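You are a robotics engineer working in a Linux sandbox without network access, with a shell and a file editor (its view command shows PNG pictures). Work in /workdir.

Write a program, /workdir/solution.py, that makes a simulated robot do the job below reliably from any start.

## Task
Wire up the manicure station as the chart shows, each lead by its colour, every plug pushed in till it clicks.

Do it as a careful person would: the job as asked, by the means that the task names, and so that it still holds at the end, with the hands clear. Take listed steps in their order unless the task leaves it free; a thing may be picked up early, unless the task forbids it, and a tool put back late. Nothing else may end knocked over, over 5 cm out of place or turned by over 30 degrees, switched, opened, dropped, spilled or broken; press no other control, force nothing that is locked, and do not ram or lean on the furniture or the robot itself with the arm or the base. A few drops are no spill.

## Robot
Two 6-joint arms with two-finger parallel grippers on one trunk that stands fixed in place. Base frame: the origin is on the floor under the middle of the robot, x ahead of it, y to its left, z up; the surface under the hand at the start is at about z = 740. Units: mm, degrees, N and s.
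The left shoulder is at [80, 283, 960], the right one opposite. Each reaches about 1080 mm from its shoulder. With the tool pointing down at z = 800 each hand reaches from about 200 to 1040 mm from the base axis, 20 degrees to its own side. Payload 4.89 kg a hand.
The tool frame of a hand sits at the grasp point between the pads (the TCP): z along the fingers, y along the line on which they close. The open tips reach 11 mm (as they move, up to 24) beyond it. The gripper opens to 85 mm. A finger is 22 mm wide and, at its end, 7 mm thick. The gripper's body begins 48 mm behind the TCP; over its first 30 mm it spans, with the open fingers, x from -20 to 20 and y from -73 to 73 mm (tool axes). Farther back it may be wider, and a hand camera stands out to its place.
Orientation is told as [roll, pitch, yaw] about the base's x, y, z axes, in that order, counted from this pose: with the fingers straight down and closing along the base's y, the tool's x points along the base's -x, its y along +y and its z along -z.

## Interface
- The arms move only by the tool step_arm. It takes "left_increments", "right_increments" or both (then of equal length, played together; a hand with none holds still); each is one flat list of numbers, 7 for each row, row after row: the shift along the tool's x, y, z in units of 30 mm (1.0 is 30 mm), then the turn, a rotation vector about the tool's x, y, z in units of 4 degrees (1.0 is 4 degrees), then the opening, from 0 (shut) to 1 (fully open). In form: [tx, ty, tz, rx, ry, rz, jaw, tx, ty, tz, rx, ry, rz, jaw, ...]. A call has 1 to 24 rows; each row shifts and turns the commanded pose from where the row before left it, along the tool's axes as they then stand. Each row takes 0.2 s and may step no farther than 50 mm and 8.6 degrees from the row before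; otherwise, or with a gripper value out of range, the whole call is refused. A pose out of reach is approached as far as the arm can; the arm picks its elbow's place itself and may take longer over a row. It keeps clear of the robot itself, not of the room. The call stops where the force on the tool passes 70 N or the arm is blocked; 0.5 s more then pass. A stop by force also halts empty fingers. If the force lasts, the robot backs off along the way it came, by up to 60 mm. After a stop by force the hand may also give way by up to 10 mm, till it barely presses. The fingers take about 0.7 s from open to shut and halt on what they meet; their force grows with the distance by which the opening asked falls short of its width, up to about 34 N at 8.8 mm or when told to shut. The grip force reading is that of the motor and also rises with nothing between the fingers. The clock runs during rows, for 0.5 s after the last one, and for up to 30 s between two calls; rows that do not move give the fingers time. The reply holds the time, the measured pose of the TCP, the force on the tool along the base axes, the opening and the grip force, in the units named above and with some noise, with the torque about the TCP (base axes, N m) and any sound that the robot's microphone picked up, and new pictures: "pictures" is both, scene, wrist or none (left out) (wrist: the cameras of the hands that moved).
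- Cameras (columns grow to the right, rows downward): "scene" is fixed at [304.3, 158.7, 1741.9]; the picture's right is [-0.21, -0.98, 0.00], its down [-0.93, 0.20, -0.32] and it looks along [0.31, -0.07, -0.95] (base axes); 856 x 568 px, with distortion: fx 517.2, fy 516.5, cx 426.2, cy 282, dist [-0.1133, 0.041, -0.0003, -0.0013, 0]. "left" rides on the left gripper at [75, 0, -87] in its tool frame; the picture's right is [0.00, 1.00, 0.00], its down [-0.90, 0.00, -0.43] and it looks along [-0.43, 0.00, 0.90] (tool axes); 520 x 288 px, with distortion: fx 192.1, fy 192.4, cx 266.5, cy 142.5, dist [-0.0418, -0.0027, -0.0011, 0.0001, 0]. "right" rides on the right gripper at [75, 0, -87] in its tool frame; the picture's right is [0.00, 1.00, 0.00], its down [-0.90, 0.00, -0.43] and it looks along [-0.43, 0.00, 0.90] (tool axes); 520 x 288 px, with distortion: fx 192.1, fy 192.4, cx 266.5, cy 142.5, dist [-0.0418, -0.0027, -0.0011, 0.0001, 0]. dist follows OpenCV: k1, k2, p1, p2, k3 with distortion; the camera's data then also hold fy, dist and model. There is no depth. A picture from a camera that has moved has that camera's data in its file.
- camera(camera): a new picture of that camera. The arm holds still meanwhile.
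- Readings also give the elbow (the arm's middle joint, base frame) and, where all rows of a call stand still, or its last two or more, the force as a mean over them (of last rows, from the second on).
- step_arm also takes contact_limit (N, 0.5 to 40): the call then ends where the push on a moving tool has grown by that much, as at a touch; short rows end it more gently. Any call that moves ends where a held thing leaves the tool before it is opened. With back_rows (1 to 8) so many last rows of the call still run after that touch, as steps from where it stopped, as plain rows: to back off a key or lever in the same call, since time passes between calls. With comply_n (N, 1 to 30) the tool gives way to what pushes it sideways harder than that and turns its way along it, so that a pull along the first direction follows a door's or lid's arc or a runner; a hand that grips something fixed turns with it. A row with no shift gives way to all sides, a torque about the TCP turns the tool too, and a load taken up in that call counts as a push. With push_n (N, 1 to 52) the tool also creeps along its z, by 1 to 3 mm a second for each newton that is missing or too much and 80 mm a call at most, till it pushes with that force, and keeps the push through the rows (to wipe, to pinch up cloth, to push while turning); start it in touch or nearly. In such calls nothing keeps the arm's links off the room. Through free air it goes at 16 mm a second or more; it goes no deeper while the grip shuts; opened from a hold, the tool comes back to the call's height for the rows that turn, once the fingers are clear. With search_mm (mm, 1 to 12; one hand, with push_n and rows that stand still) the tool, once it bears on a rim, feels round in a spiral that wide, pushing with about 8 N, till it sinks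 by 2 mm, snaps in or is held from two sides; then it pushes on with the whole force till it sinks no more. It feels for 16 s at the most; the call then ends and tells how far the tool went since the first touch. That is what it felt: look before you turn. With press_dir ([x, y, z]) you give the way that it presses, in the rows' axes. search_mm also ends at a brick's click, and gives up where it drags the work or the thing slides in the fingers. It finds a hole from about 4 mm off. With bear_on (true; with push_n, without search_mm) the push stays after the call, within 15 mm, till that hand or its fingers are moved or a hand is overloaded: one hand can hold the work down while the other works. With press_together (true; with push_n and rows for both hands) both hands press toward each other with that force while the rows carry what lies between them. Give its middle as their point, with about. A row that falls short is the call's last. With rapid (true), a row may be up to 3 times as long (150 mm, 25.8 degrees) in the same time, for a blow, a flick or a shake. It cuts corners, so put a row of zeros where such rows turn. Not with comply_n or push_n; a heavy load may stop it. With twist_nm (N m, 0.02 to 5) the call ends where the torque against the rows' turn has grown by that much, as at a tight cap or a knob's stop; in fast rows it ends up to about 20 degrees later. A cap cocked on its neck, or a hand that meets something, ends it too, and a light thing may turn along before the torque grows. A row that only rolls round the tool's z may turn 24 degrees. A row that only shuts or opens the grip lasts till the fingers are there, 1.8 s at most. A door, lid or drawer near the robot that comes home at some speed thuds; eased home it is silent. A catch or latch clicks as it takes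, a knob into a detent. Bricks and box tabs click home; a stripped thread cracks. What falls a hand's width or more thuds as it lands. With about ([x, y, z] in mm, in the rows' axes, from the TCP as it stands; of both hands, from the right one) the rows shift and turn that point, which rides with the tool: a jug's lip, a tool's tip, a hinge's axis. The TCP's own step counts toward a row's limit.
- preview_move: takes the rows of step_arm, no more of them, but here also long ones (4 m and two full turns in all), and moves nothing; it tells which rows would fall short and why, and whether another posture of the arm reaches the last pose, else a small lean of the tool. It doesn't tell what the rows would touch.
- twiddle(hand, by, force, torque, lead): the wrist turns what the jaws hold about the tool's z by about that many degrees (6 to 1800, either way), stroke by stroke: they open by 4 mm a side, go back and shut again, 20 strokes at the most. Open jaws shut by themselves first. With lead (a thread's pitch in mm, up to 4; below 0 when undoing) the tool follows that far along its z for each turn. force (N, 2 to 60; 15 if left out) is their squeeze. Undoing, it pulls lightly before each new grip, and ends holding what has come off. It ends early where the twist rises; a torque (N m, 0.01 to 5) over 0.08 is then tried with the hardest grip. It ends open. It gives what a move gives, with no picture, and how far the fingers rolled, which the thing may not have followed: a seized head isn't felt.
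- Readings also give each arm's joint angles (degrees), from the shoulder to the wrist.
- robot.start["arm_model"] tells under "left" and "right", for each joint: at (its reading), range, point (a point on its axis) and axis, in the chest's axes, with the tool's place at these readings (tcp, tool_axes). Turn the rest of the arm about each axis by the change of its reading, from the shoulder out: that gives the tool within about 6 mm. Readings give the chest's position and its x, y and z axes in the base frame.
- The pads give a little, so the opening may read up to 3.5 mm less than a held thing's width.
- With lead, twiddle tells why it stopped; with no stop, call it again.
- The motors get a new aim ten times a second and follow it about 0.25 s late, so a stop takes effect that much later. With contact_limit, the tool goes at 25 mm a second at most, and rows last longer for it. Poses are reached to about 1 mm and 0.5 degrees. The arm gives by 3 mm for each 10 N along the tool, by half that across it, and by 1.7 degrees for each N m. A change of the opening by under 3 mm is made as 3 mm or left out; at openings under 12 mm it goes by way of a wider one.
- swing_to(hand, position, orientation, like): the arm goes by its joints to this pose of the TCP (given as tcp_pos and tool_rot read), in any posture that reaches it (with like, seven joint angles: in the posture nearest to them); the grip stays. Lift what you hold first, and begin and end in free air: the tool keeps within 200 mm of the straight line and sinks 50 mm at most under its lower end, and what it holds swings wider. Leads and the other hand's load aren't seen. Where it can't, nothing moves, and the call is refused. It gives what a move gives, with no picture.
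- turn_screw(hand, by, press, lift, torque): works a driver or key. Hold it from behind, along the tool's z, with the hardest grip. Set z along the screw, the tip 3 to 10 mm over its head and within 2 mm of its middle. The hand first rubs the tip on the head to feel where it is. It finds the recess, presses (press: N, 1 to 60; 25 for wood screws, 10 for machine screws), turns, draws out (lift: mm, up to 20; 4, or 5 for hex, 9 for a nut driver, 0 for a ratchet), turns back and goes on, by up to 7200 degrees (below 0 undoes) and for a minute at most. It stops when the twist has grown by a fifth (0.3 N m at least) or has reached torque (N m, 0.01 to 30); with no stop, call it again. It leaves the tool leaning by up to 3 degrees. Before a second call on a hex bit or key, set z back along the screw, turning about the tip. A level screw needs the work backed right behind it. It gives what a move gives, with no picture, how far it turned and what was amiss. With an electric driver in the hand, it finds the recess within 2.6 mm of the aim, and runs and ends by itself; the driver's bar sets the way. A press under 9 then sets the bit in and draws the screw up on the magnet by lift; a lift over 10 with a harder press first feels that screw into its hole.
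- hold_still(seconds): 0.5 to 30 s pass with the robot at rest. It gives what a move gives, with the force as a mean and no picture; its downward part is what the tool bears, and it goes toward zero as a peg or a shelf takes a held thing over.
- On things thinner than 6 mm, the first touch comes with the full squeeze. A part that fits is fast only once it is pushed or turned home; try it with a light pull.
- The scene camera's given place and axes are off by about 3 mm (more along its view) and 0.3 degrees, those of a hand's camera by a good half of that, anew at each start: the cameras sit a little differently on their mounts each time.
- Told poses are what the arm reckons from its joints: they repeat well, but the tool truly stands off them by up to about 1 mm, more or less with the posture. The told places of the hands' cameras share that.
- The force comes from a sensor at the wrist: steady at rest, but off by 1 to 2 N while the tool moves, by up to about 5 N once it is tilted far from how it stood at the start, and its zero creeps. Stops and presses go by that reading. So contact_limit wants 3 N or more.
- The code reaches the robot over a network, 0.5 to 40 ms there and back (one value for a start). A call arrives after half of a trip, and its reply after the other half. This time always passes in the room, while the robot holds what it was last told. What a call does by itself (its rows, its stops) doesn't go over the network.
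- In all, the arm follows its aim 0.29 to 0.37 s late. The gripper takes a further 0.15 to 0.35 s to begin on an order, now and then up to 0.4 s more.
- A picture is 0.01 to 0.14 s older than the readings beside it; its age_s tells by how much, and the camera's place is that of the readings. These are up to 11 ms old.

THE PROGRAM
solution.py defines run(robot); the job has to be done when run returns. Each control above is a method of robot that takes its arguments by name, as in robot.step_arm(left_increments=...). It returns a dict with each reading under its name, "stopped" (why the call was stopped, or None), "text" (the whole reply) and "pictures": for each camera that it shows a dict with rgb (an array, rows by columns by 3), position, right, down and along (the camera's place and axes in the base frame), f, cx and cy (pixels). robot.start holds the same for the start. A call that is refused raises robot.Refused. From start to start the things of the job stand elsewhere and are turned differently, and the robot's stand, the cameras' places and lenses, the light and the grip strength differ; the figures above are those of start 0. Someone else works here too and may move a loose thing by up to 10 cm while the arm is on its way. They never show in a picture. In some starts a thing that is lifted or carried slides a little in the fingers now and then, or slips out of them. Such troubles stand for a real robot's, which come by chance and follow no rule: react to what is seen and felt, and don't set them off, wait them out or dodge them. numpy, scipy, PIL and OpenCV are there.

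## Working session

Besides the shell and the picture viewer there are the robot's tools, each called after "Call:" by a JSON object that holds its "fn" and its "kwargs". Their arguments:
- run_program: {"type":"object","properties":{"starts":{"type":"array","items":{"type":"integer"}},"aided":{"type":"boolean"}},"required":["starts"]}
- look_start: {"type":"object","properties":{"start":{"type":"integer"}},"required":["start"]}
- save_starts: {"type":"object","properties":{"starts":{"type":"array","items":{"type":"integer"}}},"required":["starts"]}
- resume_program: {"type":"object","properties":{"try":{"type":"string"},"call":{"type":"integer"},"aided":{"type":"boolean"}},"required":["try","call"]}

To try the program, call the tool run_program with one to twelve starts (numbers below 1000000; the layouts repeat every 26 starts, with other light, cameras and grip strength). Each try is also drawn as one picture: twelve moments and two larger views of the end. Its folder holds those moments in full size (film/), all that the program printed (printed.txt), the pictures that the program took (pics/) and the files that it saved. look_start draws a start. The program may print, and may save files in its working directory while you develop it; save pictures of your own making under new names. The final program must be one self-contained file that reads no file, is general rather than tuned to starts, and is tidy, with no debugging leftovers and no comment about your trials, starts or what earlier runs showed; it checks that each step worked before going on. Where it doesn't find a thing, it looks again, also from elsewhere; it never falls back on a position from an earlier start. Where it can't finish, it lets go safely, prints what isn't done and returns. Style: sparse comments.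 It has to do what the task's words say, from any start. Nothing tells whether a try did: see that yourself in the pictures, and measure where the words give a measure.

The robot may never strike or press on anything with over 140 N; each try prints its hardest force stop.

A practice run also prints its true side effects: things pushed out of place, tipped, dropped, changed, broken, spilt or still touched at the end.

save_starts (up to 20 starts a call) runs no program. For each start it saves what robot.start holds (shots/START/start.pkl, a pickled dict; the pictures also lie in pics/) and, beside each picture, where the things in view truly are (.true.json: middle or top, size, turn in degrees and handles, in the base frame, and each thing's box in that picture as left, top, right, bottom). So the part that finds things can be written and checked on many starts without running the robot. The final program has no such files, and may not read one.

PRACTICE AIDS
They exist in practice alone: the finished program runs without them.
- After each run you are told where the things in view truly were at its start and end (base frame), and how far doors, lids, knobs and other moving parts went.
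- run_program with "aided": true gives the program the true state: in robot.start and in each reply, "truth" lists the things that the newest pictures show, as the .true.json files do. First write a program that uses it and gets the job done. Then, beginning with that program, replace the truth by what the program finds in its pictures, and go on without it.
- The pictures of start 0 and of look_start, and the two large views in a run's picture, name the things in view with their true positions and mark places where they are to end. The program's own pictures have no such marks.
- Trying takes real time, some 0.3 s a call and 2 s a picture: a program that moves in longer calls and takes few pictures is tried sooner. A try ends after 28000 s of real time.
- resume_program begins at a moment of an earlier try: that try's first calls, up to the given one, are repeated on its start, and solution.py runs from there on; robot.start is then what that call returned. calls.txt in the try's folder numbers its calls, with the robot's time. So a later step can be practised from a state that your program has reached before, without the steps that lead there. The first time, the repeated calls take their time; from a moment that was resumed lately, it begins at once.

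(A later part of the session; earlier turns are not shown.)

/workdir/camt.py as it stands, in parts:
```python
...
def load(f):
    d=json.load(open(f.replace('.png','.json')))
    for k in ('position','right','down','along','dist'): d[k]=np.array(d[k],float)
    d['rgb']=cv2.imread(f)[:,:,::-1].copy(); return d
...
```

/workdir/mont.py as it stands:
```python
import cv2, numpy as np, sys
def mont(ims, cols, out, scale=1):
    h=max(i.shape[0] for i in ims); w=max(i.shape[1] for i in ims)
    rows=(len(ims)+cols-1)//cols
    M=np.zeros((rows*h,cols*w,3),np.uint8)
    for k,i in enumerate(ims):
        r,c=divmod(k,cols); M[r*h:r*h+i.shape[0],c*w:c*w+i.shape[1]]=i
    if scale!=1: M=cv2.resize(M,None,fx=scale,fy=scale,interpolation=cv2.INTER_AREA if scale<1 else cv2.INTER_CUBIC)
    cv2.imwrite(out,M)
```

```bash
cd /workdir && cat src/e_arm.py src/z_debug.py src/b_devices.py src/c_faces.py
```

```text
class Setback(Exception):
    """A step did not work as meant."""


class Arm:
    def __init__(self, robot, side):
        self.robot, self.side = robot, side
        self.outward = 1 if side == "left" else -1
        self.shift = np.zeros(3)
        self.heard = ""
        self.read(robot.start)
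        self.aim, self.aim_tool, self.jaw = self.tcp, self.tool, min(self.opening / FULL_OPENING, 1.0)

    def read(self, reply):
        self.tcp = np.array(reply[self.side + "_tcp_pos"], float)
        self.tool = orientation(*reply[self.side + "_tool_rot"])
        self.force = np.array(reply[self.side + "_wrist_force"], float)
        self.opening = reply[self.side + "_grip_width"]
        self.joints = list(reply[self.side + "_joint angles"])
        self.heard += str(reply.get("heard") or "")
        self.picture = (reply.get("pictures") or {}).get(self.side)

    def rows_needed(self, place, tool, step):
        turn = Rotation.from_matrix(self.aim_tool.T @ tool).magnitude()
        return max(1, int(np.ceil(max(np.linalg.norm(place - self.aim) / step, np.degrees(turn) / 8))))

    def rows_to(self, place, tool, count):
        """Rows that lead straight from the commanded pose to this one, which becomes the commanded pose."""
        turn = Rotation.from_matrix(self.aim_tool.T @ tool).as_rotvec() / count
        rows = []
        for i in range(count):
            axes = self.aim_tool @ Rotation.from_rotvec(turn * i).as_matrix()
            rows.append([*(axes.T @ (place - self.aim) / count / 30), *(np.degrees(turn) / 4), self.jaw])
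        self.aim, self.aim_tool = np.array(place, float), tool
        return rows

    def move(self, place=None, tool=None, jaw=None, **options):
        if jaw is not None:
            self.jaw = float(jaw)
        goal = (self.aim if place is None else place, self.aim_tool if tool is None else tool)
        return drive({self: goal}, **options)

    def travel(self, place=None, tool=None, jaw=None, **options):
        """A move through free air, which has to arrive."""
        place, tool = self.aim if place is None else place, self.aim_tool if tool is None else tool
        for slack in (1.6, 2.5, 4.0):
            stopped = self.move(place, tool, jaw, **options)
            if stopped:
                raise Setback(f"the {self.side} arm was stopped: {stopped}")
            turn = np.degrees(Rotation.from_matrix(self.tool.T @ tool).magnitude())
            if max(np.linalg.norm(self.tcp - place), 1.5 * turn) < slack:
                return
            self.aim, self.aim_tool = self.tcp, self.tool
        raise Setback(f"the {self.side} arm does not reach its aim")

    def settle(self, place, tool=None):
        self.travel(place, tool)
        for _ in range(2):
            if np.linalg.norm(place - self.tcp) > 0.7:
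                self.move(self.aim + 0.8 * (place - self.tcp))

    def swing(self, place, angles, like):
        """Go by the joints to a pose, in the posture nearest to these joint angles."""
        try:
            reply = self.robot.swing_to(hand=self.side, position=[float(x) for x in place],
                                        orientation=[float(x) for x in angles], like=like)
        except self.robot.Refused as refusal:
            raise Setback(f"the {self.side} arm cannot swing round: {refusal}") from None
        self.read(reply)
        self.aim, self.aim_tool = self.tcp, self.tool
        if reply["stopped"]:
            raise Setback(f"the {self.side} arm was stopped: {reply['stopped']}")

    def holds(self, low, high):
        return low < self.opening < high

    def look(self, place=None, tool=None, jaw=None, **options):
        self.travel(place, tool, jaw, rest=1, pictures="wrist", **options)
        return self.view()

    def view(self):
        picture = self.picture or self.robot.camera(camera=self.side)["pictures"][self.side]
        return View(picture, self.tcp, self.tool, self.opening, self.shift)


def drive(goals, step=45.0, rest=0, pictures=None, **options):
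    """Move one arm or both in straight lines; returns why the move was stopped, if it was."""
    count = max(arm.rows_needed(*goal, step) for arm, goal in goals.items())
    rows = {arm: arm.rows_to(*goal, count) + [[0] * 6 + [arm.jaw]] * rest for arm, goal in goals.items()}
    for first in range(0, count + rest, 24):
        call = {arm.side + "_increments": [float(x) for row in rows[arm][first:first + 24] for x in row]
                for arm in goals}
        if pictures and first + 24 >= count + rest:
            call["pictures"] = pictures
        try:
            reply = next(iter(goals)).robot.step_arm(**call, **options)
        except next(iter(goals)).robot.Refused as refusal:
            reply = dict(next(iter(goals)).robot.hold_still(seconds=0.5), stopped=str(refusal))
        for arm in goals:
            arm.read(reply)
            if reply["stopped"]:
                arm.aim, arm.aim_tool = arm.tcp, arm.tool
        if reply["stopped"]:
            return reply["stopped"]
    return None
import pickle as _pk, time as _time, traceback as _tb
np.set_printoptions(precision=1, suppress=True)
_LOG = open("log.txt", "w"); _N = [0, 0.0]; _C = Counter(); _T0 = _time.time()
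Pose.__repr__ = lambda p: f"<{p.place[0]:.1f},{p.place[1]:.1f} {p.yaw:.1f} s{p.score:.2f}>"
def _note(self, *w):
    print(f"[{_N[0]} t{_N[1]:.0f}]", *w, file=_LOG, flush=True)
    _C[w[0]] += 1
Station.note = _note
_view = Arm.view
def _v(self):
    v = _view(self); pic = self.picture
    if pic: _pk.dump(({k: x for k, x in pic.items()}, self.tcp, self.tool, self.opening, self.shift), open(f"v{_N[0]:03d}_{self.side}.pkl", "wb"))
    return v
Arm.view = _v
class _Robot:
    def __init__(s, r): s._r = r
    def __getattr__(s, k):
        f = getattr(s._r, k)
        if k in ("start", "Refused"): return f
        def g(**kw):
            _N[0] += 1; o = f(**kw); _N[1] = o.get("time", _N[1])
            if o.get("stopped"): _note(None, "stopped", o["stopped"][:110])
            if o.get("heard"): _note(None, "heard", o["heard"])
            if o.get("truth"): _pk.dump(o["truth"], open(f"t{_N[0]:03d}.pkl", "wb"))
            return o
        return g
_run = run
def run(robot):
    try: _run(_Robot(robot))
    except Exception: _tb.print_exc(); print(_tb.format_exc(), file=_LOG, flush=True)
    print("setbacks", _C["SETBACK"], "draws", _C["draw"], "calls", _N[0], "sim", _N[1], "real", round(_time.time() - _T0))
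SOCKET_Z = TABLE + 30
LABEL_HEIGHT = 45.0
DEPTH = 110.0

# tint: log(red/green) and log(blue/green) against the table; light: range of brightness against the table
Kind = namedtuple("Kind", "width height depth tint light sockets")
KINDS = {
    "curing lamp": Kind(140, 76, 110, (-0.02, 0.10), (0.55, 3.0), ((-47.5, "POWER"),)),
    "ring light": Kind(70, 55, 110, (-0.02, 0.09), (0.0, 0.42), ((0, "POWER"),)),
    "power hub": Kind(165, 55, 110, (-0.02, 0.18), (0.24, 0.8), ((60, "LAMP"), (20, "LIGHT"), (-20, "SHAKER"), (-60, "DRILL"))),
    "polish shaker": Kind(74, 56, 110, (-0.4, 0.05), (0.4, 3.0), ((0, "POWER"),)),
    "drill unit": Kind(118, 60, 110, (0.19, 0.11), (0.5, 3.0), ((28, "POWER"), (-28, "PEDAL"))),
    "foot pedal": Kind(70, 55, 50, (-0.02, 0.09), (0.0, 0.5), ((0, "SIGNAL"),)),
}


def likeness(view, kind):
    tint, light = (cv2.medianBlur(image, 5) for image in (view.tint, view.light))
    spread = (0.07 + 0.15 * abs(kind.tint[0]), 0.065)
    hue = np.exp(-0.5 * (((tint - kind.tint) / spread) ** 2).sum(2))
    low, high = kind.light
    return (hue * np.clip((light - low) / 0.1 + 0.5, 0, 1) * np.clip((high - light) / 0.1 + 0.5, 0, 1)).astype(np.float32)


def plan_map(views, images, points):
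    """The images' values at these points, the nearer views counting more."""
    total, weight = 0, 1e-3
    for view, image in zip(views, images):
        seen = view.sample(view.clear, points) * (300 / np.linalg.norm(points - view.position, axis=-1)) ** 4
        total, weight = total + seen * view.sample(image, points), weight + seen
    return (total / weight).astype(np.float32)


def device_candidates(views, kind, cell=3.0):
    """Places where something of this colour and size stands; a pose is the foot of its front's middle."""
    xs, ys = np.arange(600, 1200, cell), np.arange(-620, 660, cell)
    plane = lattice(xs, ys, TABLE)[:, :, 0]
    matches = [likeness(view, kind) for view in views]
    foot, top = (plan_map(views, matches, plane + UP * height) for height in (0, kind.height))
    offsets = np.arange(-50, 51) * cell
    yaws = np.arange(-21, 22, 3)
    scores = []
    for yaw in yaws:
        local = lattice(offsets, offsets, 0)[:, :, 0] @ frame(yaw).T
        ahead, aside = local[..., 0], np.abs(local[..., 1]) - kind.width / 2

        def mean_over(image, start, end, beside=False):
            part = (ahead >= start) & (ahead < end) & ((aside >= 0) & (aside < 12) if beside else aside < 0)
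            return cv2.filter2D(image, -1, (part / part.sum()).astype(np.float32), borderType=cv2.BORDER_CONSTANT)

        scores.append(mean_over(top, 0, kind.depth) - 0.7 * mean_over(top, 0, kind.depth, True)
                      - 0.3 * mean_over(top, DEPTH, DEPTH + 15)
                      + 0.5 * (mean_over(foot, 0, 25) - mean_over(foot, -20, 0)))
    best, turn = np.max(scores, 0), np.argmax(scores, 0)
    peaks = np.argwhere((best == ndimage.maximum_filter(best, 25)) & (best > 0.15))
    found = [Pose(np.array([xs[i], ys[j], TABLE]), float(yaws[turn[i, j]]), float(best[i, j])) for i, j in peaks]
    return sorted(found, key=lambda pose: -pose.score)[:6]


def find_devices(views):
    """The best choice of candidates that keeps the devices in their order, from left to right."""
    rows = [((), 0.0)]
    for name, kind in KINDS.items():
        candidates = device_candidates(views, kind)
        longer = list(rows)
        for chosen, score in rows:
            for pose in candidates:
                if not chosen or adjoin(KINDS[chosen[-1][0]], chosen[-1][1], kind, pose):
                    longer.append((chosen + ((name, pose),), score + pose.score))
        rows = sorted(longer, key=lambda row: -row[1])[:40]
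    return dict(rows[0][0])


def adjoin(left_kind, left, right_kind, right):
    """Whether two devices can be neighbours: side by side, or one partly behind the other."""
    ahead, aside = abs(left.place[0] - right.place[0]), left.place[1] - right.place[1]
    gap = aside - (left_kind.width + right_kind.width) / 2
    return ahead < 180 and gap < 160 and (gap > -12 or (aside > -30 and ahead > DEPTH - 10))
PRINT_PROUD = 1.8
WINDOW_ASIDE = np.arange(18.0, -18.5, -1)
WINDOW_UP = np.arange(51.0, 19.5, -1)


def socket_pattern(label, dark, empty):
    """A label, and its socket if that is empty, as they show on a dark or a light front."""
    fine = 4
    canvas = np.zeros((len(WINDOW_UP) * fine, len(WINDOW_ASIDE) * fine), np.float32)
    text = np.zeros((80, 400), np.uint8)
    cv2.putText(text, label, (10, 60), cv2.FONT_HERSHEY_SIMPLEX, 1.8, 1, 7)
    text = text[ndimage.find_objects(text)[0]].astype(np.float32)
    width, height = 122, 2 * round(min(7.5, 34 / len(label)) * fine / 2)
    top, left = int((WINDOW_UP[0] + 0.5 - LABEL_HEIGHT) * fine) - height // 2, (canvas.shape[1] - width) // 2
    canvas[top:top + height, left:left + width] = cv2.resize(text, (width, height), interpolation=cv2.INTER_AREA)
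    canvas *= 1.0 if dark else -0.5
    rows, columns = np.indices(canvas.shape) / fine + 0.5 / fine - 0.5
    radius = np.hypot(rows - (WINDOW_UP[0] + TABLE - SOCKET_Z), columns - WINDOW_ASIDE[0])
    if empty:
        canvas[radius < 4.0] = 0.6 if dark else 0.0
        canvas[radius < 3.2] = -0.5 if dark else -1.2
    pattern = cv2.resize(canvas, None, fx=1 / fine, fy=1 / fine, interpolation=cv2.INTER_AREA)
    return cv2.GaussianBlur(pattern, (0, 0), 0.8)


def peak_offset(values, index):
    if not 0 < index < len(values) - 1:
        return 0.0
    before, top, after = values[index - 1:index + 2]
    return float(np.clip(0.5 * (before - after) / min(before - 2 * top + after, -1e-9), -0.5, 0.5))


def match_front(views, kind, filled, guess, ahead, aside):
    """Slide a front's labels and sockets over the pictures, up to so far ahead and aside."""
    aheads, asides = np.arange(-ahead, ahead + 0.5), np.arange(aside, -aside - 0.5, -1)
    strip_aside = np.arange(aside + WINDOW_ASIDE[0], -aside - WINDOW_ASIDE[0] - 0.5, -1)
    grid = lattice(aheads, strip_aside, WINDOW_UP).swapaxes(1, 2)
    both, in_picture, in_pattern = np.zeros((3, len(aheads), len(asides)))
    whole = 0
    for view in views:
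        usable = view.uncovered
        shade = np.log(view.grey + 3)
        shade -= cv2.GaussianBlur(shade * usable, (0, 0), 8) / (cv2.GaussianBlur(usable, (0, 0), 8) + 1e-3)
        for offset, label in kind.sockets:
            pattern = socket_pattern(label, kind.light[1] < 1, label not in filled)
            points = guess.at(grid + [-PRINT_PROUD, offset, 0])
            seen, image = view.sample(usable, points), view.sample(shade, points)

            def total(strips, kernel=np.ones_like(pattern)):
                return np.array([cv2.matchTemplate(strip, kernel, cv2.TM_CCORR)[0] for strip in strips])

            count, image_sum, pattern_sum = total(seen) + 1e-3, total(seen * image), total(seen, pattern)
            both += total(seen * image, pattern) - image_sum * pattern_sum / count
            in_picture += total(seen * image ** 2) - image_sum ** 2 / count
            in_pattern += total(seen, pattern ** 2) - pattern_sum ** 2 / count
            whole = max(whole, pattern.var() * pattern.size)
    scores = both / np.sqrt(np.maximum(in_picture, 0.5) * np.maximum(in_pattern, 0.5 * whole))
    i, j = np.unravel_index(scores.argmax(), scores.shape)
    shift = [aheads[i] + peak_offset(scores[:, j], i), asides[j] - peak_offset(scores[i], j), 0]
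    return Pose(guess.at(shift), guess.yaw, float(scores[i, j]))


def turn_front(views, kind, pose, span):
    """Turn a front about its sockets till its lower edge shows sharpest."""
    pivot = np.array([0, np.mean([offset for offset, _ in kind.sockets]), 0])
    strip = lattice(0, np.arange(-kind.width / 2 + 5, kind.width / 2 - 4), np.arange(-7, 8, 0.5))[0].swapaxes(0, 1)
    yaws = pose.yaw + np.arange(-span, span + 0.5)
    poses = [Pose(pose.at(pivot) - pivot @ frame(yaw), yaw, pose.score) for yaw in yaws]
    sharpness = np.zeros(len(yaws))
    for view in views:
        usable, shade = view.uncovered, np.log(view.rgb + 3)
        for i, turned in enumerate(poses):
            points = turned.at(strip)
            seen = view.sample(usable, points).min(0)
            steps = np.einsum("rck,c->rk", np.diff(view.sample(shade, points), axis=0), seen) / len(seen)
            sharpness[i] += (steps ** 2).sum()
    i = sharpness.argmax()
    yaw = yaws[i] + peak_offset(sharpness, i)
    return Pose(pose.at(pivot) - pivot @ frame(yaw), float(yaw), pose.score)


def fit_front(views, kind, filled, guess, reach=16, span=14):
    pose = match_front(views, kind, filled, guess, reach, reach)
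    for turn in (span, 3):
        pose = match_front(views, kind, filled, turn_front(views, kind, pose, turn), 4, 4)
    return pose
```

```bash
cd /workdir && cat src/a_geom.py; ls runs | tail -20; cat runs/019*/log.txt | tail -40
```

```text
"""Wire up the manicure station: five leads, ten plugs, each pushed in till it clicks."""
from collections import Counter, namedtuple
from contextlib import contextmanager
from dataclasses import dataclass, replace
from functools import cached_property

import cv2
import numpy as np
from scipy import ndimage, optimize
from scipy.spatial.transform import Rotation

TABLE = 740.0
UP = np.array([0.0, 0.0, 1.0])
FINGERS_DOWN = np.diag([-1.0, 1.0, -1.0])
FULL_OPENING = 85.0
PAD_HALF = 11.0

# log(red/green) and log(blue/green) of each lead, against the table's colour
LEAD_TINTS = {"purple": (0.42, 0.87), "yellow": (0.15, -1.2), "green": (-0.79, -0.36),
              "red": (1.14, 0.17), "blue": (-0.48, 0.72)}


def heading(yaw):
    return np.array([np.cos(np.radians(yaw)), np.sin(np.radians(yaw)), 0.0])


def frame(yaw):
    """Rows: ahead, left and up for something that points along yaw."""
    return np.array([heading(yaw), heading(yaw + 90), UP])


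def orientation(roll, pitch, yaw):
    return Rotation.from_euler("xyz", [roll, pitch, yaw], degrees=True).as_matrix() @ FINGERS_DOWN


def wrap(angle):
    return (angle + 180) % 360 - 180


def lattice(xs, ys, zs):
    return np.stack(np.meshgrid(xs, ys, zs, indexing="ij"), -1).astype(float)


def corners(xs, ys, zs):
    return lattice(xs, ys, zs).reshape(-1, 3)


def tip_reach(opening):
    """How far the finger tips stand beyond the TCP."""
    return np.sqrt(57.0 ** 2 - (opening / 2 - 5) ** 2) - 32.6


@dataclass
class Pose:
    """A place and a heading, with how well they matched the pictures."""
    place: np.ndarray
    yaw: float
    score: float = 0.0

    def at(self, points):
        return self.place + np.asarray(points) @ frame(self.yaw)

    def local(self, points):
        return (np.asarray(points) - self.place) @ frame(self.yaw).T


class View:
    """A picture together with the camera that took it."""

    def __init__(self, picture, tcp=None, tool=None, opening=FULL_OPENING, shift=(0, 0, 0)):
        self.rgb = np.asarray(picture["rgb"], np.float32)
        self.axes = np.array([picture[k] for k in ("right", "down", "along")], float)
        self.position = np.asarray(picture["position"], float) + np.asarray(shift) @ self.axes
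        self.focal = np.array([picture["f"], picture.get("fy", picture["f"])])
        self.centre = np.array([picture["cx"], picture["cy"]]) - 0.5
        self.dist = np.asarray(picture.get("dist", np.zeros(5)), float)
        self.tcp, self.tool, self.opening = tcp, tool, opening
        self.grey = self.rgb.mean(2)
        self.clear = self._clear_of_gripper()
        colour = (cv2.GaussianBlur(self.rgb, (0, 0), 0.65) + 2) / self._table_colour()
        self.tint = np.log(colour[..., [0, 2]] / colour[..., [1]]).astype(np.float32)
        self.light = colour.mean(2).astype(np.float32)

    @cached_property
    def leads(self):
        """For each colour, how far each pixel's tint goes from the table's toward it: about 1 on that lead."""
        images = {}
        for colour, (red, blue) in LEAD_TINTS.items():
            size = red ** 2 + blue ** 2
            along, across = self.tint @ [red, blue] / size, np.abs(self.tint @ [-blue, red]) / size
            images[colour] = np.clip(along - 2.5 * np.maximum(across - 0.1 - 0.15 * along, 0), 0, 1).astype(np.float32)
        return images

    def other_leads(self, colour):
        return np.max([image for other, image in self.leads.items() if other != colour], 0)

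    @cached_property
    def any_lead(self):
        return self.other_leads(None)

    @cached_property
    def uncovered(self):
        leads = ndimage.binary_opening(self.any_lead > 0.5)
        return self.clear * ~ndimage.binary_dilation(leads, iterations=2)

    def project(self, points):
        q = (np.asarray(points) - self.position) @ self.axes.T
        depth = np.maximum(q[..., 2], 1.0)
        x, y = np.clip(q[..., 0] / depth, -1.9, 1.9), np.clip(q[..., 1] / depth, -1.2, 1.2)
        k1, k2, p1, p2, k3 = self.dist
        r = x * x + y * y
        radial = 1 + r * (k1 + r * (k2 + r * k3))
        u = x * radial + 2 * p1 * x * y + p2 * (r + 2 * x * x)
        v = y * radial + p1 * (r + 2 * y * y) + 2 * p2 * x * y
        return np.stack([u, v], -1) * self.focal + self.centre

    def from_tool(self, points):
        return self.tcp + np.asarray(points) @ self.tool.T

    def sample(self, image, points):
        return read_pixels(image, self.project(points))

    def _clear_of_gripper(self):
        clear = np.ones(self.grey.shape, np.uint8)
        if self.tcp is not None:
            half, tip = self.opening / 2, tip_reach(self.opening)
            for side in (-1, 1):
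                pad = np.vstack([corners((-11, 11), (half, half + 7), (tip, tip - 38)),
                                 corners((-11, 11), (half + 15,), (tip - 10, tip - 38))])
                link = np.vstack([corners((-14, 14), (half + 5, half + 30), (tip - 38,)),
                                  corners((-14, 16), (7 + half * 0.2, 56 + half * 0.3), (-66,))])
                palm = corners((-17, 18), (0, 28), (-58, -70))
                for part in (pad, link, palm):
                    outline = self.project(self.from_tool(part * [1, side, 1]))
                    cv2.fillConvexPoly(clear, cv2.convexHull(outline.round().astype(np.int32)), 0)
            clear = cv2.erode(clear, np.ones((3, 3), np.uint8))
        return clear.astype(np.float32)

    def _table_colour(self):
        """The commonest light, slightly warm colour: the table top."""
        pixels = cv2.blur(self.rgb, (5, 5))[::3, ::3][self.clear[::3, ::3] > 0] + 1
        pixels = pixels[pixels.mean(1) > 0.55 * np.percentile(pixels.mean(1), 90)]
        tint = np.log(pixels[:, [0, 2]] / pixels[:, [1]])
        counts, *edges = np.histogram2d(*tint.T, bins=(40, 50), range=((-0.2, 0.3), (-0.55, 0.05)))
        peak = np.unravel_index(ndimage.gaussian_filter(counts, 1.5).argmax(), counts.shape)
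        near = np.linalg.norm(tint - [e[i] + 0.006 for e, i in zip(edges, peak)], axis=1) < 0.05
        return np.median(pixels[near] if near.any() else pixels, 0)


def read_pixels(image, pixels):
    flat = np.asarray(pixels, np.float32).reshape(-1, 2)
    grid = np.zeros((-(-len(flat) // 512) * 512, 2), np.float32)
    grid[:len(flat)] = flat
    values = cv2.remap(image, grid.reshape(-1, 512, 2), None, cv2.INTER_LINEAR)
    return values.reshape(len(grid), -1)[:len(flat)].reshape(pixels.shape[:-1] + image.shape[2:])


def finger_edges(view):
    """Points on the outline of the open pads, in the tool frame, with their edge's direction."""
    half = view.opening / 2
    edges = (((-11, half, -18), (-11, half, 6), 10),
             ((-5, half - 0.3, 10.5), (6, half - 0.3, 10.5), 7),
             ((11, half + 0.8, 9.3), (11, half + 3, 9.3), 5))
    for side in (-1, 1):
        for start, end, count in edges:
            start, end = np.array(start) * [1, side, 1], np.array(end) * [1, side, 1]
            for share in np.linspace(0, 1, count):
                yield start + share * (end - start), end - start


def camera_shift(views):
    """Where a hand camera truly sits, in its own axes, from the outline of the open fingers."""
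    steps = np.arange(-9, 9.1, 0.25)
    rows = []
    for view in views:
        for point, direction in finger_edges(view):
            place = view.from_tool(point)
            pixel = view.project(place)
            tangent = view.project(view.from_tool(point + 0.01 * direction)) - pixel
            normal = np.array([tangent[1], -tangent[0]]) / np.linalg.norm(tangent)
            inside = view.project(view.from_tool([0, np.sign(point[1]) * (view.opening / 2 + 3), -10]))
            normal *= np.sign(normal @ (pixel - inside))
            slope = ndimage.gaussian_filter1d(read_pixels(view.grey, pixel + np.outer(steps, normal)), 3, order=1)
            peak = np.argmax(slope)
            if 4 <= peak < len(steps) - 4 and slope[peak] > 0.02 * np.percentile(view.grey[::8, ::8], 70):
                top = np.maximum(slope[peak - 4:peak + 5] - 0.6 * slope[peak], 0)
                moves = [normal @ (view.project(place - axis) - pixel) for axis in view.axes]
                rows.append(moves + [top @ steps[peak - 4:peak + 5] / top.sum()])
    if len(rows) < 20:
        return np.zeros(3)
    rows = np.array(rows)
    fit = optimize.least_squares(lambda s: np.append(rows[:, :3] @ s - rows[:, 3], s / 5), np.zeros(3),
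                                 loss="soft_l1", f_scale=0.25)
    return fit.x
015_start75
015_start76
016_start78
016_start81
016_start83
016_start85
016_start86
016_start87
016_start88
016_start91
016_start93
016_start95
016_start98
016_start99
017_start1
018_start1
018_start114
018_start27
018_start53
019_start27
[3 t5] device curing lamp <975.0,328.0 0.0 s0.52>
[3 t5] device ring light <851.4,242.4 -0.5 s0.81>
[3 t5] device power hub <851.2,88.5 -0.0 s0.81>
[3 t5] device polish shaker <843.9,-64.6 3.7 s0.76>
[3 t5] device drill unit <830.5,-189.1 3.6 s0.67>
[3 t5] device foot pedal <839.4,-303.4 -8.6 s0.77>
[3 t5] rail 850.5949558633703
[4 t15] at [620.4 348.4 999.9] [ 0.  -0.1  0.2] [-0.2 -0.7 -0.8] [ 0.1 -0.1  0. ] 85.2
[6 t21] at [857.1 343.8 846.9] [ 79.9   0.1 -90.1] [ 0.2 -1.2  2.6] [0.1 0.4 0.2] 36.8
[7 t22] at [937.  343.9 813.4] [ 79.9   0.1 -90.1] [-0.4 -0.7  1.8] [0.1 0.3 0.1] 36.8
[8 t25] at [987.  344.1 806.2] [ 79.8   0.1 -90. ] [ 0.2 -0.6  2.3] [0.1 0.4 0.1] 36.8
[9 t26] at [987.2 343.9 807.6] [ 80.8  -0.1 -90.1] [-0.2 -1.5  3.6] [0.2 0.1 0.2] 25.2
[9 t26] roof 25.2 [-0.2 -1.5  3.6] [ 0.2 -0.1  0.6]
[10 t28] at [987.4 344.5 841.5] [ 89.8   0.1 -90. ] [ 0.3 -1.7 -2.6] [0.2 0.6 0.3] 22.0
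[11 t31] at [987.3 399.  841.1] [ 89.8   0.1 -90. ] [-0.1 -1.  -1.7] [0.2 0.7 0.2] 22.0
[12 t37] at [851.3 398.4 841.5] [ 89.8   0.1 -90. ] [ 0.9 -1.1 -2.3] [0.2 0.6 0.2] 22.0
[13 t38] at [851.3 398.4 841.5] [ 89.8   0.1 -90. ] [ 0.8 -0.9 -2.3] [0.2 0.6 0.2] 22.0
[14 t41] stopped stopped in row 11 (left hand): the force on the tool changed by as much as was asked; the commanded pose now l
[14 t41] at [850.3 398.5 826.7] [ 86.5   0.4 -90. ] [-1.  -0.5  3.2] [ 0.2  0.1 -0.1] 22.8
[14 t41] put 22.8 [-1.  -0.5  3.2] [-0.3  0.1 19.7]
[15 t43] at [849.9 398.4 826.4] [ 86.6   0.2 -90.1] [ 0.5 -1.   1.5] [0.1 0.6 0.2] 36.4
[16 t45] at [789.8 398.6 828.6] [ 85.9   0.4 -89.6] [ 2.  -0.3 -0.5] [0.1 0.5 0. ] 36.4
[17 t46] at [730.3 398.4 889.9] [ 85.9   0.4 -89.6] [ 0.2 -0.2  3. ] [0.1 0.5 0.1] 36.0
[18 t47] at [ 701.3  347.6 1000.1] [ 79.4   0.1 -89.6] [0.  0.  2.3] [0.1 0.4 0. ] 36.0
```

```bash
cd /workdir && ls runs/019_start27 runs/019_start27/pics | head -70; cat runs/018_start1/log.txt | grep -n -i -E "roof|put|lamp|stopped|SETBACK" | head -60; cat runs/017_start1/log.txt | tail -30
```

```text
runs/019_start27:
calls.txt
film
film.png
log.txt
pics
printed.txt
solution.py
v001_left.pkl
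v001_right.pkl
v002_left.pkl
v002_right.pkl
v003_left.pkl
v003_right.pkl

runs/019_start27/pics:
000_left.json
000_left.png
000_right.json
000_right.png
000_scene.json
000_scene.png
001_left.json
001_left.png
001_right.json
001_right.png
002_left.json
002_left.png
002_right.json
002_right.png
003_left.json
003_left.png
003_right.json
003_right.png
005_left.json
005_left.png
005_right.json
005_right.png
005_scene.json
005_scene.png
007_left.json
007_left.png
007_scene.json
007_scene.png
008_left.json
008_left.png
008_scene.json
008_scene.png
009_left.json
009_left.png
009_scene.json
009_scene.png
010_left.json
010_left.png
010_scene.json
010_scene.png
011_left.json
011_left.png
011_scene.json
011_scene.png
012_left.json
012_left.png
012_scene.json
012_scene.png
013_left.json
013_left.png
013_scene.json
013_scene.png
014_left.json
014_left.png
1:[3 t5] device curing lamp <978.0,328.0 0.0 s0.60>
8:[10 t28] roof 24.4 [5.2 0.8 2.4] [2.  1.4 2.8]
9:[15 t43] put 22.0 [-1.  -0.1 12.1] [1.  0.7 8.3]
10:[22 t56] inspect curing lamp <841.6,385.6 -3.4 s0.90>
11:[28 t65] pushed curing lamp [851.  348.6 766.4] [-24.7   3.7   5.2]
12:[31 t68] inspect curing lamp <850.2,382.2 -0.3 s0.91>
166:[348 t553] job <742.3,433.2 -4.2 s0.81> purple power hub LAMP
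178:[376 t595] job <742.2,429.1 70.3 s0.81> purple curing lamp POWER
179:[378 t598] inspect curing lamp <851.2,381.7 -1.2 s0.92>
188:[401 t633] inspect curing lamp <850.6,382.7 -0.2 s0.67>
189:[401 t633] gap purple curing lamp POWER 2.1 0.98
196:[406 t640] gap purple power hub LAMP 0.7 0.99
204:[418 t664] roof 25.3 [6.2 0.7 1.1] [ 1.7 -0.4  2.8]
205:[423 t678] put 22.0 [-1.7  0.5 10.1] [ 0.1 -1.   8.5]
206:[430 t692] inspect curing lamp <978.0,353.4 -2.3 s0.48>
207:[430 t692] gap purple curing lamp POWER 3.6 0.99
214:[435 t699] gap purple power hub LAMP 0.5 0.99
[3 t6] device curing lamp <978.0,328.0 0.0 s0.60>
[3 t6] device ring light <851.3,243.3 -0.5 s0.75>
[3 t6] device power hub <850.1,89.6 -0.1 s0.74>
[3 t6] device polish shaker <842.9,-62.8 4.1 s0.67>
[3 t6] device drill unit <829.0,-187.0 3.4 s0.65>
[3 t6] device foot pedal <837.5,-300.5 -8.5 s0.75>
[3 t6] rail 850.4511647410358
[5 t19] swung [-8.9, 12.2, 0.0, 114.8, 27.0, -81.3, 88.5]
[10 t25] pic None
[11 t28] in [-0.9  0.  -1.7] [ 3.3  1.1 -0.7]
[12 t30] roof 24.9 [3.9 0.1 1.3] [-0.2 -0.2  0.3]
[13 t32] lifted 22.0 [ 3.3  1.1 -4.8]
[18 t42] put 22.0 [-1.5  0.5 11.7] [-0.7  0.7  7.7]
[23 t53] back [-6.4, 10.9, 0.0, 99.3, 110.4, 90.1, -6.3]
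[26 t59] device curing lamp <842.8,386.4 -3.8 s0.50>
[26 t59] device ring light <849.7,243.2 -0.0 s0.70>
[26 t59] device power hub <850.1,89.4 0.2 s0.73>
[26 t59] device polish shaker <843.1,-63.2 2.9 s0.69>
[26 t59] device drill unit <828.9,-187.0 3.5 s0.66>
[26 t59] device foot pedal <837.3,-300.7 -8.8 s0.73>
[26 t59] rail 850.4511647410358
```

```bash
cd /workdir && cat dev.py; cat res.py; python - <<'P'
import json,glob
f=sorted(glob.glob('shots/1/pics/*scene*.true.json')+glob.glob('shots/1/*.true.json'))
print(f)
for t in json.load(open(f[0])): print(t) if not 'plug' in str(t.get('name','')) else None
P
```

```text
import sys,glob,json,pickle,re,os
import numpy as np, cv2
from mont import mont
def build(): return '\n\n'.join(open(f).read() for f in sorted(glob.glob('/workdir/src/[a-y]_*.py')))
exec(compile(build(),'built','exec'))
from camt import load
def run007(s,cal=True):
    d=f'/workdir/runs/007_start{s}'; fs=[f for f in sorted(glob.glob(d+'/pics/*.png')) if not os.path.basename(f).startswith('000')]
    ls=[l for l in open(d+'/printed.txt') if l.startswith(' t ')]; out={'left':[],'right':[]}
    for f,l in zip(fs,ls):
        p=np.array(re.search(r' p \[(.*?)\]',l)[1].split(),float); r=eval(re.search(r'rot (\[.*?\])',l)[1]); w=float(re.search(r' w (\S+)',l)[1])
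        out['left' if 'left' in f else 'right'].append((load(f),p,orientation(*r),w))
    V={}
    for h in out:
        sh=camera_shift([View(*a) for a in out[h][:3]]) if cal else np.zeros(3)
        V[h]=[View(*a,sh) for a in out[h]]
    return V
S007=[1,2,4,5,6,7,8,9,10,11,12]
def bgr(a): return np.clip(a,0,255).astype(np.uint8)[:,:,::-1].copy()
def truth(s):
    T={}
    for k in (s%26,s%26+26):
        for c in ['scene','left','right']:
            f=f'/workdir/shots/{k}/pics/000_{c}.true.json'
            if os.path.exists(f):
                for t in json.load(open(f))['things']: T[(t['name'],tuple(t['centre']))]=t
    return [t for t in T.values() if 'lead' not in t['name']]
def vload(f):
    return View(*pickle.load(open(f,'rb')))
def vshow(fs,cols=3,scale=1,out='/workdir/v/a.png',crop=None):
    ims=[]
    for f in fs:
        i=bgr(pickle.load(open(f,'rb'))[0]['rgb'])[::-1,::-1].copy()
        if crop: i=i[crop[0]:crop[1],crop[2]:crop[3]].copy()
        cv2.putText(i,re.sub(r'.*runs/|start|.pkl','',f),(3,i.shape[0]-6),0,.4,(255,255,255)); ims.append(i)
    mont(ims,cols,out,scale)
np.set_printoptions(precision=1, suppress=True)
Pose.__repr__ = lambda p: f"<{p.place[0]:.1f},{p.place[1]:.1f} {p.yaw:.1f} s{p.score:.2f}>"
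def tplugs(d,n):
    out=[]
    for t in pickle.load(open(f'{d}/t{n:03d}.pkl','rb')):
        if 'plug' in t['name']:
            c=t['name'].split()[0]; p=Pose(np.array(t['centre'],float),wrap(t['yaw']+90),t['tilt'])
            if c=='blue': p.place=p.at([-10,0,0])
            out.append((c,p))
    return out
def closes(pattern):
    for d in sorted(glob.glob(pattern)):
        for l in open(d+'/log.txt'):
            m=re.match(r'\[(\d+) t\d+\] close (\w+)',l)
            if m:
                f=glob.glob(f'{d}/v{int(m[1]):03d}_*.pkl')
                if f and os.path.exists(f'{d}/t{int(m[1]):03d}.pkl'): yield d,int(m[1]),m[2],f[0]
def overviews(pattern):
    for d in sorted(glob.glob(pattern)):
        for f in sorted(glob.glob(d+'/v*_left.pkl')):
            n=int(re.search(r'v(\d+)_',f)[1]); g=f.replace('left','right')
            if n>3 and os.path.exists(g) and os.path.exists(f'{d}/t{n:03d}.pkl'): yield d,n,[f,g]
# verdict per run from the logged truth: last seen pose of each device against its first, plug gaps
from dev import *
import sys
NAME={'curing lamp':'mini curing lamp','ring light':'desk ring light'}
for d in sorted(glob.glob('runs/'+sys.argv[1]),key=lambda d:int(d.split('start')[1])):
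    first={};last={};gaps={}
    for f in sorted(glob.glob(d+'/t*.pkl')):
        T=pickle.load(open(f,'rb'))
        for t in T:
            if 'plug' not in t['name'] and 'lead' not in t['name']: first.setdefault(t['name'],t); last[t['name']]=t
    L=open(d+'/log.txt').read()
    mv={k.split()[-1]:(round(np.linalg.norm(np.subtract(last[k]['centre'],first[k]['centre']))),round(wrap(last[k]['yaw']-first[k]['yaw']))) for k in first}
    yaw={k.split()[-1]:wrap(last[k]['yaw']+90) for k in first if abs(wrap(last[k]['yaw']+90))>2}
    c=Counter(re.findall(r'\] (SETBACK|draw|relay|heard snap|heard thud|heard pop)',L))
    print(d[5:],'DONE' if 'Not done' not in open(d+'/printed.txt').read() else 'FAIL',dict(c),'maxmove',max(mv.items(),key=lambda kv:kv[1][0]),yaw)
['shots/1/pics/000_scene.true.json']Traceback (most recent call last):
  File "<stdin>", line 4, in <module>
AttributeError: 'str' object has no attribute 'get'
```

```bash
cd /workdir && python - <<'P'
import json,glob,cv2
from mont import mont
for t in json.load(open('shots/1/pics/000_scene.true.json'))['things']:
    if 'plug' not in t['name'] and 'lead' not in t['name']: print(t)
ims=[]
for n in (9,10,11,12,13,14,15,16,17):
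    import os
    f=f'runs/019_start27/pics/{n:03d}_left.png'
    i=cv2.imread(f); cv2.putText(i,str(n),(5,20),0,.6,(0,0,255),2); ims.append(i)
mont(ims,3,'v/a.png',1)
P
cat runs/019_start27/calls.txt | cut -c1-200 | tail -18
```

```text
{'name': 'drill unit', 'centre': [884.0, -185.0, 770.0], 'size': [120.0, 110.0, 60.0], 'yaw': -87.0, 'tilt': 0, 'foot_top_z': [740.0, 800.0], 'box': [378, 151, 447, 218]}
2 3.6 s step_arm
3 5.3 s step_arm
4 14.9 s step_arm
5 19.1 s swing_to
6 20.7 s step_arm
7 21.8 s step_arm
8 25.0 s step_arm
9 26.3 s step_arm
10 28.4 s step_arm
11 31.2 s step_arm
12 37.3 s step_arm
13 38.2 s step_arm
14 40.9 s step_arm
15 42.7 s step_arm
16 44.6 s step_arm
17 45.6 s step_arm
18 46.9 s step_arm
19 51.1 s swing_to
```

View /workdir/v/a.png

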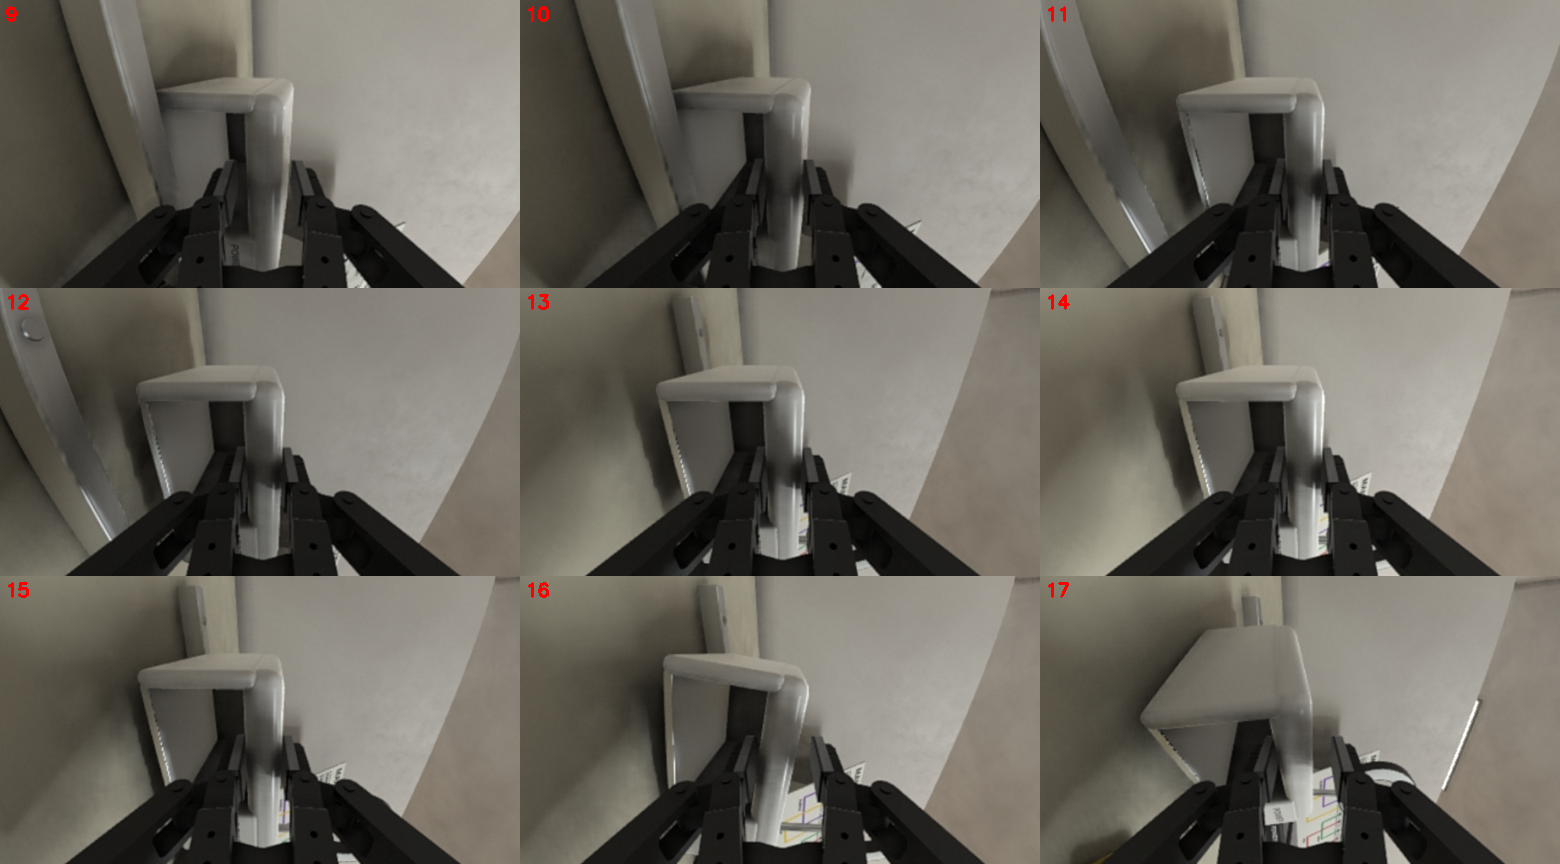

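```bash
cd /workdir && for s in 27 53; do echo == $s; grep -n -i -E "roof|put|lamp|SETBACK" runs/018_start$s/log.txt | cut -c1-150 | head -48; done; grep -n "def level_tool" -A8 src/f_grips.py; grep -n "def fit_seated_plug" -A25 src/d_plugs.py
```

```text
== 27
1:[3 t5] device curing lamp <975.0,328.0 0.0 s0.54>
8:[10 t27] roof 25.2 [-0.2 -0.7  3.5] [0.3 0.5 1.1]
10:[15 t42] put 22.8 [-0.1 -1.4  4.5] [-1.6  0.1 18.6]
11:[22 t55] inspect curing lamp <814.2,393.6 15.5 s0.17>
12:[22 t55] SETBACK the curing lamp is not where it was
13:[25 t61] device curing lamp <732.9,359.5 29.2 s0.77>
20:[27 t70] inspect curing lamp <731.8,360.3 29.8 s0.91>
21:[31 t76] SETBACK the left arm does not reach its aim
184:[355 t560] job <739.3,481.7 27.6 s0.80> purple power hub LAMP
205:[396 t628] job <746.0,484.8 24.3 s0.79> purple power hub LAMP
226:[438 t700] job <733.0,478.9 32.1 s0.80> purple power hub LAMP
238:[457 t734] job <709.5,475.2 8.7 s0.80> purple power hub LAMP
250:[474 t763] job <680.6,471.7 4.1 s0.81> purple power hub LAMP
256:[489 t790] SETBACK the left arm was stopped: stopped in row 10 (left hand): the force on the tool passed its limit at 72 N (the readings are from 
263:[493 t797] job <707.1,352.3 -3.1 s0.80> purple power hub LAMP
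269:[503 t813] SETBACK something lies under the fingers
276:[506 t819] job <705.7,353.4 -6.2 s0.83> purple power hub LAMP
288:[523 t849] job <667.0,348.8 -18.0 s0.85> purple power hub LAMP
299:[550 t886] job <740.8,446.7 75.4 s0.78> purple curing lamp POWER
300:[552 t890] inspect curing lamp <699.2,361.6 40.1 s0.32>
301:[552 t890] SETBACK the curing lamp is not where it was
302:[555 t896] device curing lamp <765.0,334.0 -3.0 s0.60>
309:[557 t906] inspect curing lamp <786.9,340.9 -20.0 s0.37>
310:[557 t906] SETBACK the curing lamp is not where it was
311:[560 t912] device curing lamp <768.0,334.0 -3.0 s0.58>
318:[562 t922] inspect curing lamp <787.0,341.0 -20.0 s0.37>
319:[562 t922] SETBACK the curing lamp is not where it was
320:[565 t928] device curing lamp <747.0,343.0 -21.0 s0.58>
327:[567 t937] inspect curing lamp <745.8,363.8 -13.7 s0.24>
328:[567 t937] SETBACK the curing lamp is not where it was
329:[570 t943] device curing lamp <762.0,334.0 -3.0 s0.59>
336:[572 t952] inspect curing lamp <787.0,341.4 -20.0 s0.36>
337:[572 t952] SETBACK the curing lamp is not where it was
338:[575 t959] device curing lamp <768.0,334.0 -3.0 s0.58>
345:[578 t970] inspect curing lamp <786.5,340.9 -19.3 s0.37>
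346:[578 t970] SETBACK the curing lamp is not where it was
347:[581 t978] device curing lamp <747.0,343.0 -15.0 s0.58>
354:[583 t989] inspect curing lamp <735.4,342.9 -14.1 s0.23>
355:[583 t989] SETBACK the curing lamp is not where it was
356:[586 t995] device curing lamp <762.0,334.0 -3.0 s0.60>
363:[588 t1006] inspect curing lamp <787.2,341.1 -20.0 s0.37>
364:[588 t1006] SETBACK the curing lamp is not where it was
365:[591 t1012] device curing lamp <771.0,334.0 -3.0 s0.58>
372:[593 t1023] inspect curing lamp <788.8,339.4 -20.0 s0.43>
373:[593 t1023] SETBACK the curing lamp is not where it was
374:[596 t1030] device curing lamp <747.0,343.0 -21.0 s0.59>
381:[598 t1042] inspect curing lamp <745.4,362.5 -13.7 s0.27>
382:[598 t1042] SETBACK the curing lamp is not where it was
== 53
1:[3 t5] device curing lamp <969.0,328.0 0.0 s0.46>
8:[10 t27] roof 24.8 [-1.8  0.   1.2] [0.2 0.4 1.1]
10:[15 t42] put 22.3 [ 0.1 -0.9 -1.8] [-0.6  0.9 20.1]
11:[22 t54] inspect curing lamp <819.1,385.5 9.7 s0.19>
12:[22 t54] SETBACK the curing lamp is not where it was
13:[25 t63] device curing lamp <731.8,347.4 38.0 s0.76>
20:[27 t73] inspect curing lamp <731.2,346.3 38.6 s0.92>
21:[31 t78] SETBACK the left arm does not reach its aim
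237:[445 t710] job <736.8,478.4 22.6 s0.82> purple power hub LAMP
258:[485 t778] job <743.8,486.8 24.6 s0.80> purple power hub LAMP
280:[526 t849] job <742.9,483.7 21.9 s0.80> purple power hub LAMP
292:[544 t880] job <700.1,466.2 23.5 s0.84> purple power hub LAMP
304:[562 t910] job <660.9,444.6 40.3 s0.86> purple power hub LAMP
316:[580 t942] job <626.4,431.2 18.0 s0.84> purple power hub LAMP
330:[606 t981] gap purple power hub LAMP 4.2 0.95
337:[620 t1001] job <685.0,431.8 86.0 s0.85> purple curing lamp POWER
338:[622 t1004] inspect curing lamp <731.1,347.5 37.5 s0.93>
340:[624 t1008] SETBACK the left arm was stopped: stopped in row 4 (left hand): the force on the tool passed its limit at 70 N (the readings are from 
342:[626 t1011] job <685.2,431.8 86.0 s0.84> purple curing lamp POWER
343:[628 t1014] inspect curing lamp <731.3,347.7 37.9 s0.92>
345:[630 t1017] SETBACK the left arm was stopped: stopped in row 4 (left hand): the force on the tool passed its limit at 70 N (the readings are from 
347:[632 t1020] job <685.8,430.8 87.3 s0.84> purple curing lamp POWER
348:[634 t1023] inspect curing lamp <731.3,349.1 37.4 s0.92>
350:[636 t1027] SETBACK the left arm was stopped: stopped in row 4 (left hand): the force on the tool passed its limit at 70 N (the readings are from 
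352:[639 t1030] job <685.5,430.8 87.7 s0.85> purple curing lamp POWER
353:[641 t1034] inspect curing lamp <731.1,352.4 36.4 s0.93>
355:[643 t1037] SETBACK the left arm was stopped: stopped in row 4 (left hand): the force on the tool passed its limit at 70 N (the readings are from 
357:[645 t1040] job <685.5,431.2 87.3 s0.84> purple curing lamp POWER
358:[647 t1043] inspect curing lamp <731.2,352.3 36.4 s0.92>
359:[651 t1050] SETBACK the left arm does not reach its aim
361:[654 t1053] job <685.0,433.3 89.9 s0.85> purple curing lamp POWER
362:[656 t1056] inspect curing lamp <730.6,361.5 32.0 s0.93>
363:[660 t1062] SETBACK the left arm does not reach its aim
365:[663 t1066] job <685.2,432.4 90.7 s0.85> purple curing lamp POWER
366:[665 t1069] inspect curing lamp <730.6,364.2 30.8 s0.92>
368:[667 t1072] SETBACK the left arm was stopped: stopped in row 4 (left hand): the force on the tool passed its limit at 70 N (the readings are from 
370:[669 t1075] job <685.4,432.5 90.3 s0.83> purple curing lamp POWER
371:[671 t1080] inspect curing lamp <730.9,364.2 30.9 s0.91>
373:[673 t1083] SETBACK the left arm was stopped: stopped in row 4 (left hand): the force on the tool passed its limit at 70 N (the readings are from 
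375:[675 t1086] job <685.2,432.4 90.4 s0.85> purple curing lamp POWER
376:[677 t1091] inspect curing lamp <731.8,364.8 30.3 s0.92>
378:[679 t1094] SETBACK the left arm was stopped: stopped in row 4 (left hand): the force on the tool passed its limit at 70 N (the readings are from 
380:[681 t1097] job <685.2,432.5 89.8 s0.83> purple curing lamp POWER
381:[683 t1102] inspect curing lamp <731.9,364.8 30.9 s0.93>
382:[687 t1107] SETBACK the left arm does not reach its aim
384:[690 t1111] job <685.2,432.5 89.8 s0.84> purple curing lamp POWER
385:[692 t1114] inspect curing lamp <732.1,364.9 30.9 s0.92>
386:[698 t1126] pushed curing lamp [847.9 385.4 767.8] [-34.5   0.4   8. ]
15:def level_tool(yaw, dip):
16-    """The fingers point ahead, dipping a little, and close from above and below."""
17-    return orientation(90 - dip, 0, yaw - 90)
18-
19-
20-def tcp_for(body, yaw):
21-    """Where the TCP stands while the tips hold a level plug whose body's middle is here."""
22-    lean = np.radians(TILT)
23-    beyond = SHUT_REACH - (PLUG_HALF - TIP_GAP - PAD_HALF * np.sin(lean)) / np.cos(lean)
130:def fit_seated_plug(view, colour, socket):
131-    """The gap between a socket and the body of the plug in it, and the match."""
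132-    shape = Silhouette(view, colour, Pose(socket.at([-BODY_HALF - 3, 0, 0]), socket.yaw), 8)
133-    if shape.area < 15:
134-        return 0.0, 0.0
135-    fit = minimise(lambda guess: np.append(shape.misfit(lambda part: socket.at(part - [BODY_HALF + guess[0], guess[1], 0])),
136-                                           guess * 0.2), np.zeros(2))
137-    return fit.x[0], (1 - 2 * fit.cost / shape.area) * (abs(fit.x[1]) < 6)
138-
139-
140-def trace_cable(view, colour, plug, length=18):
141-    """Poses along the cable behind a plug, each heading toward the plug. It may run under other cables."""
142-    place, yaw = plug.at([-BODY_HALF - 10, 0, -2]), plug.yaw
143-    turns = np.arange(-24, 25, 3)
144-    own = view.leads[colour] * view.clear
145-    likely = np.maximum(own, 0.4 * view.any_lead * view.clear)
146-    trace = []
147-    for _ in range(length):
148-        lines = np.array([place - np.outer(np.arange(2, 16, 2), heading(yaw + turn)) for turn in turns])
149-        best = np.argmax(view.sample(likely, lines).mean(1) - 0.003 * np.abs(turns))
150-        yaw += turns[best]
151-        place = place - 6 * heading(yaw)
152-        place[2] = max(place[2] - 0.5, CABLE_Z)
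153-        trace.append(Pose(place, wrap(yaw), float(view.sample(own, lines[best]).mean())))
154-    return trace
```

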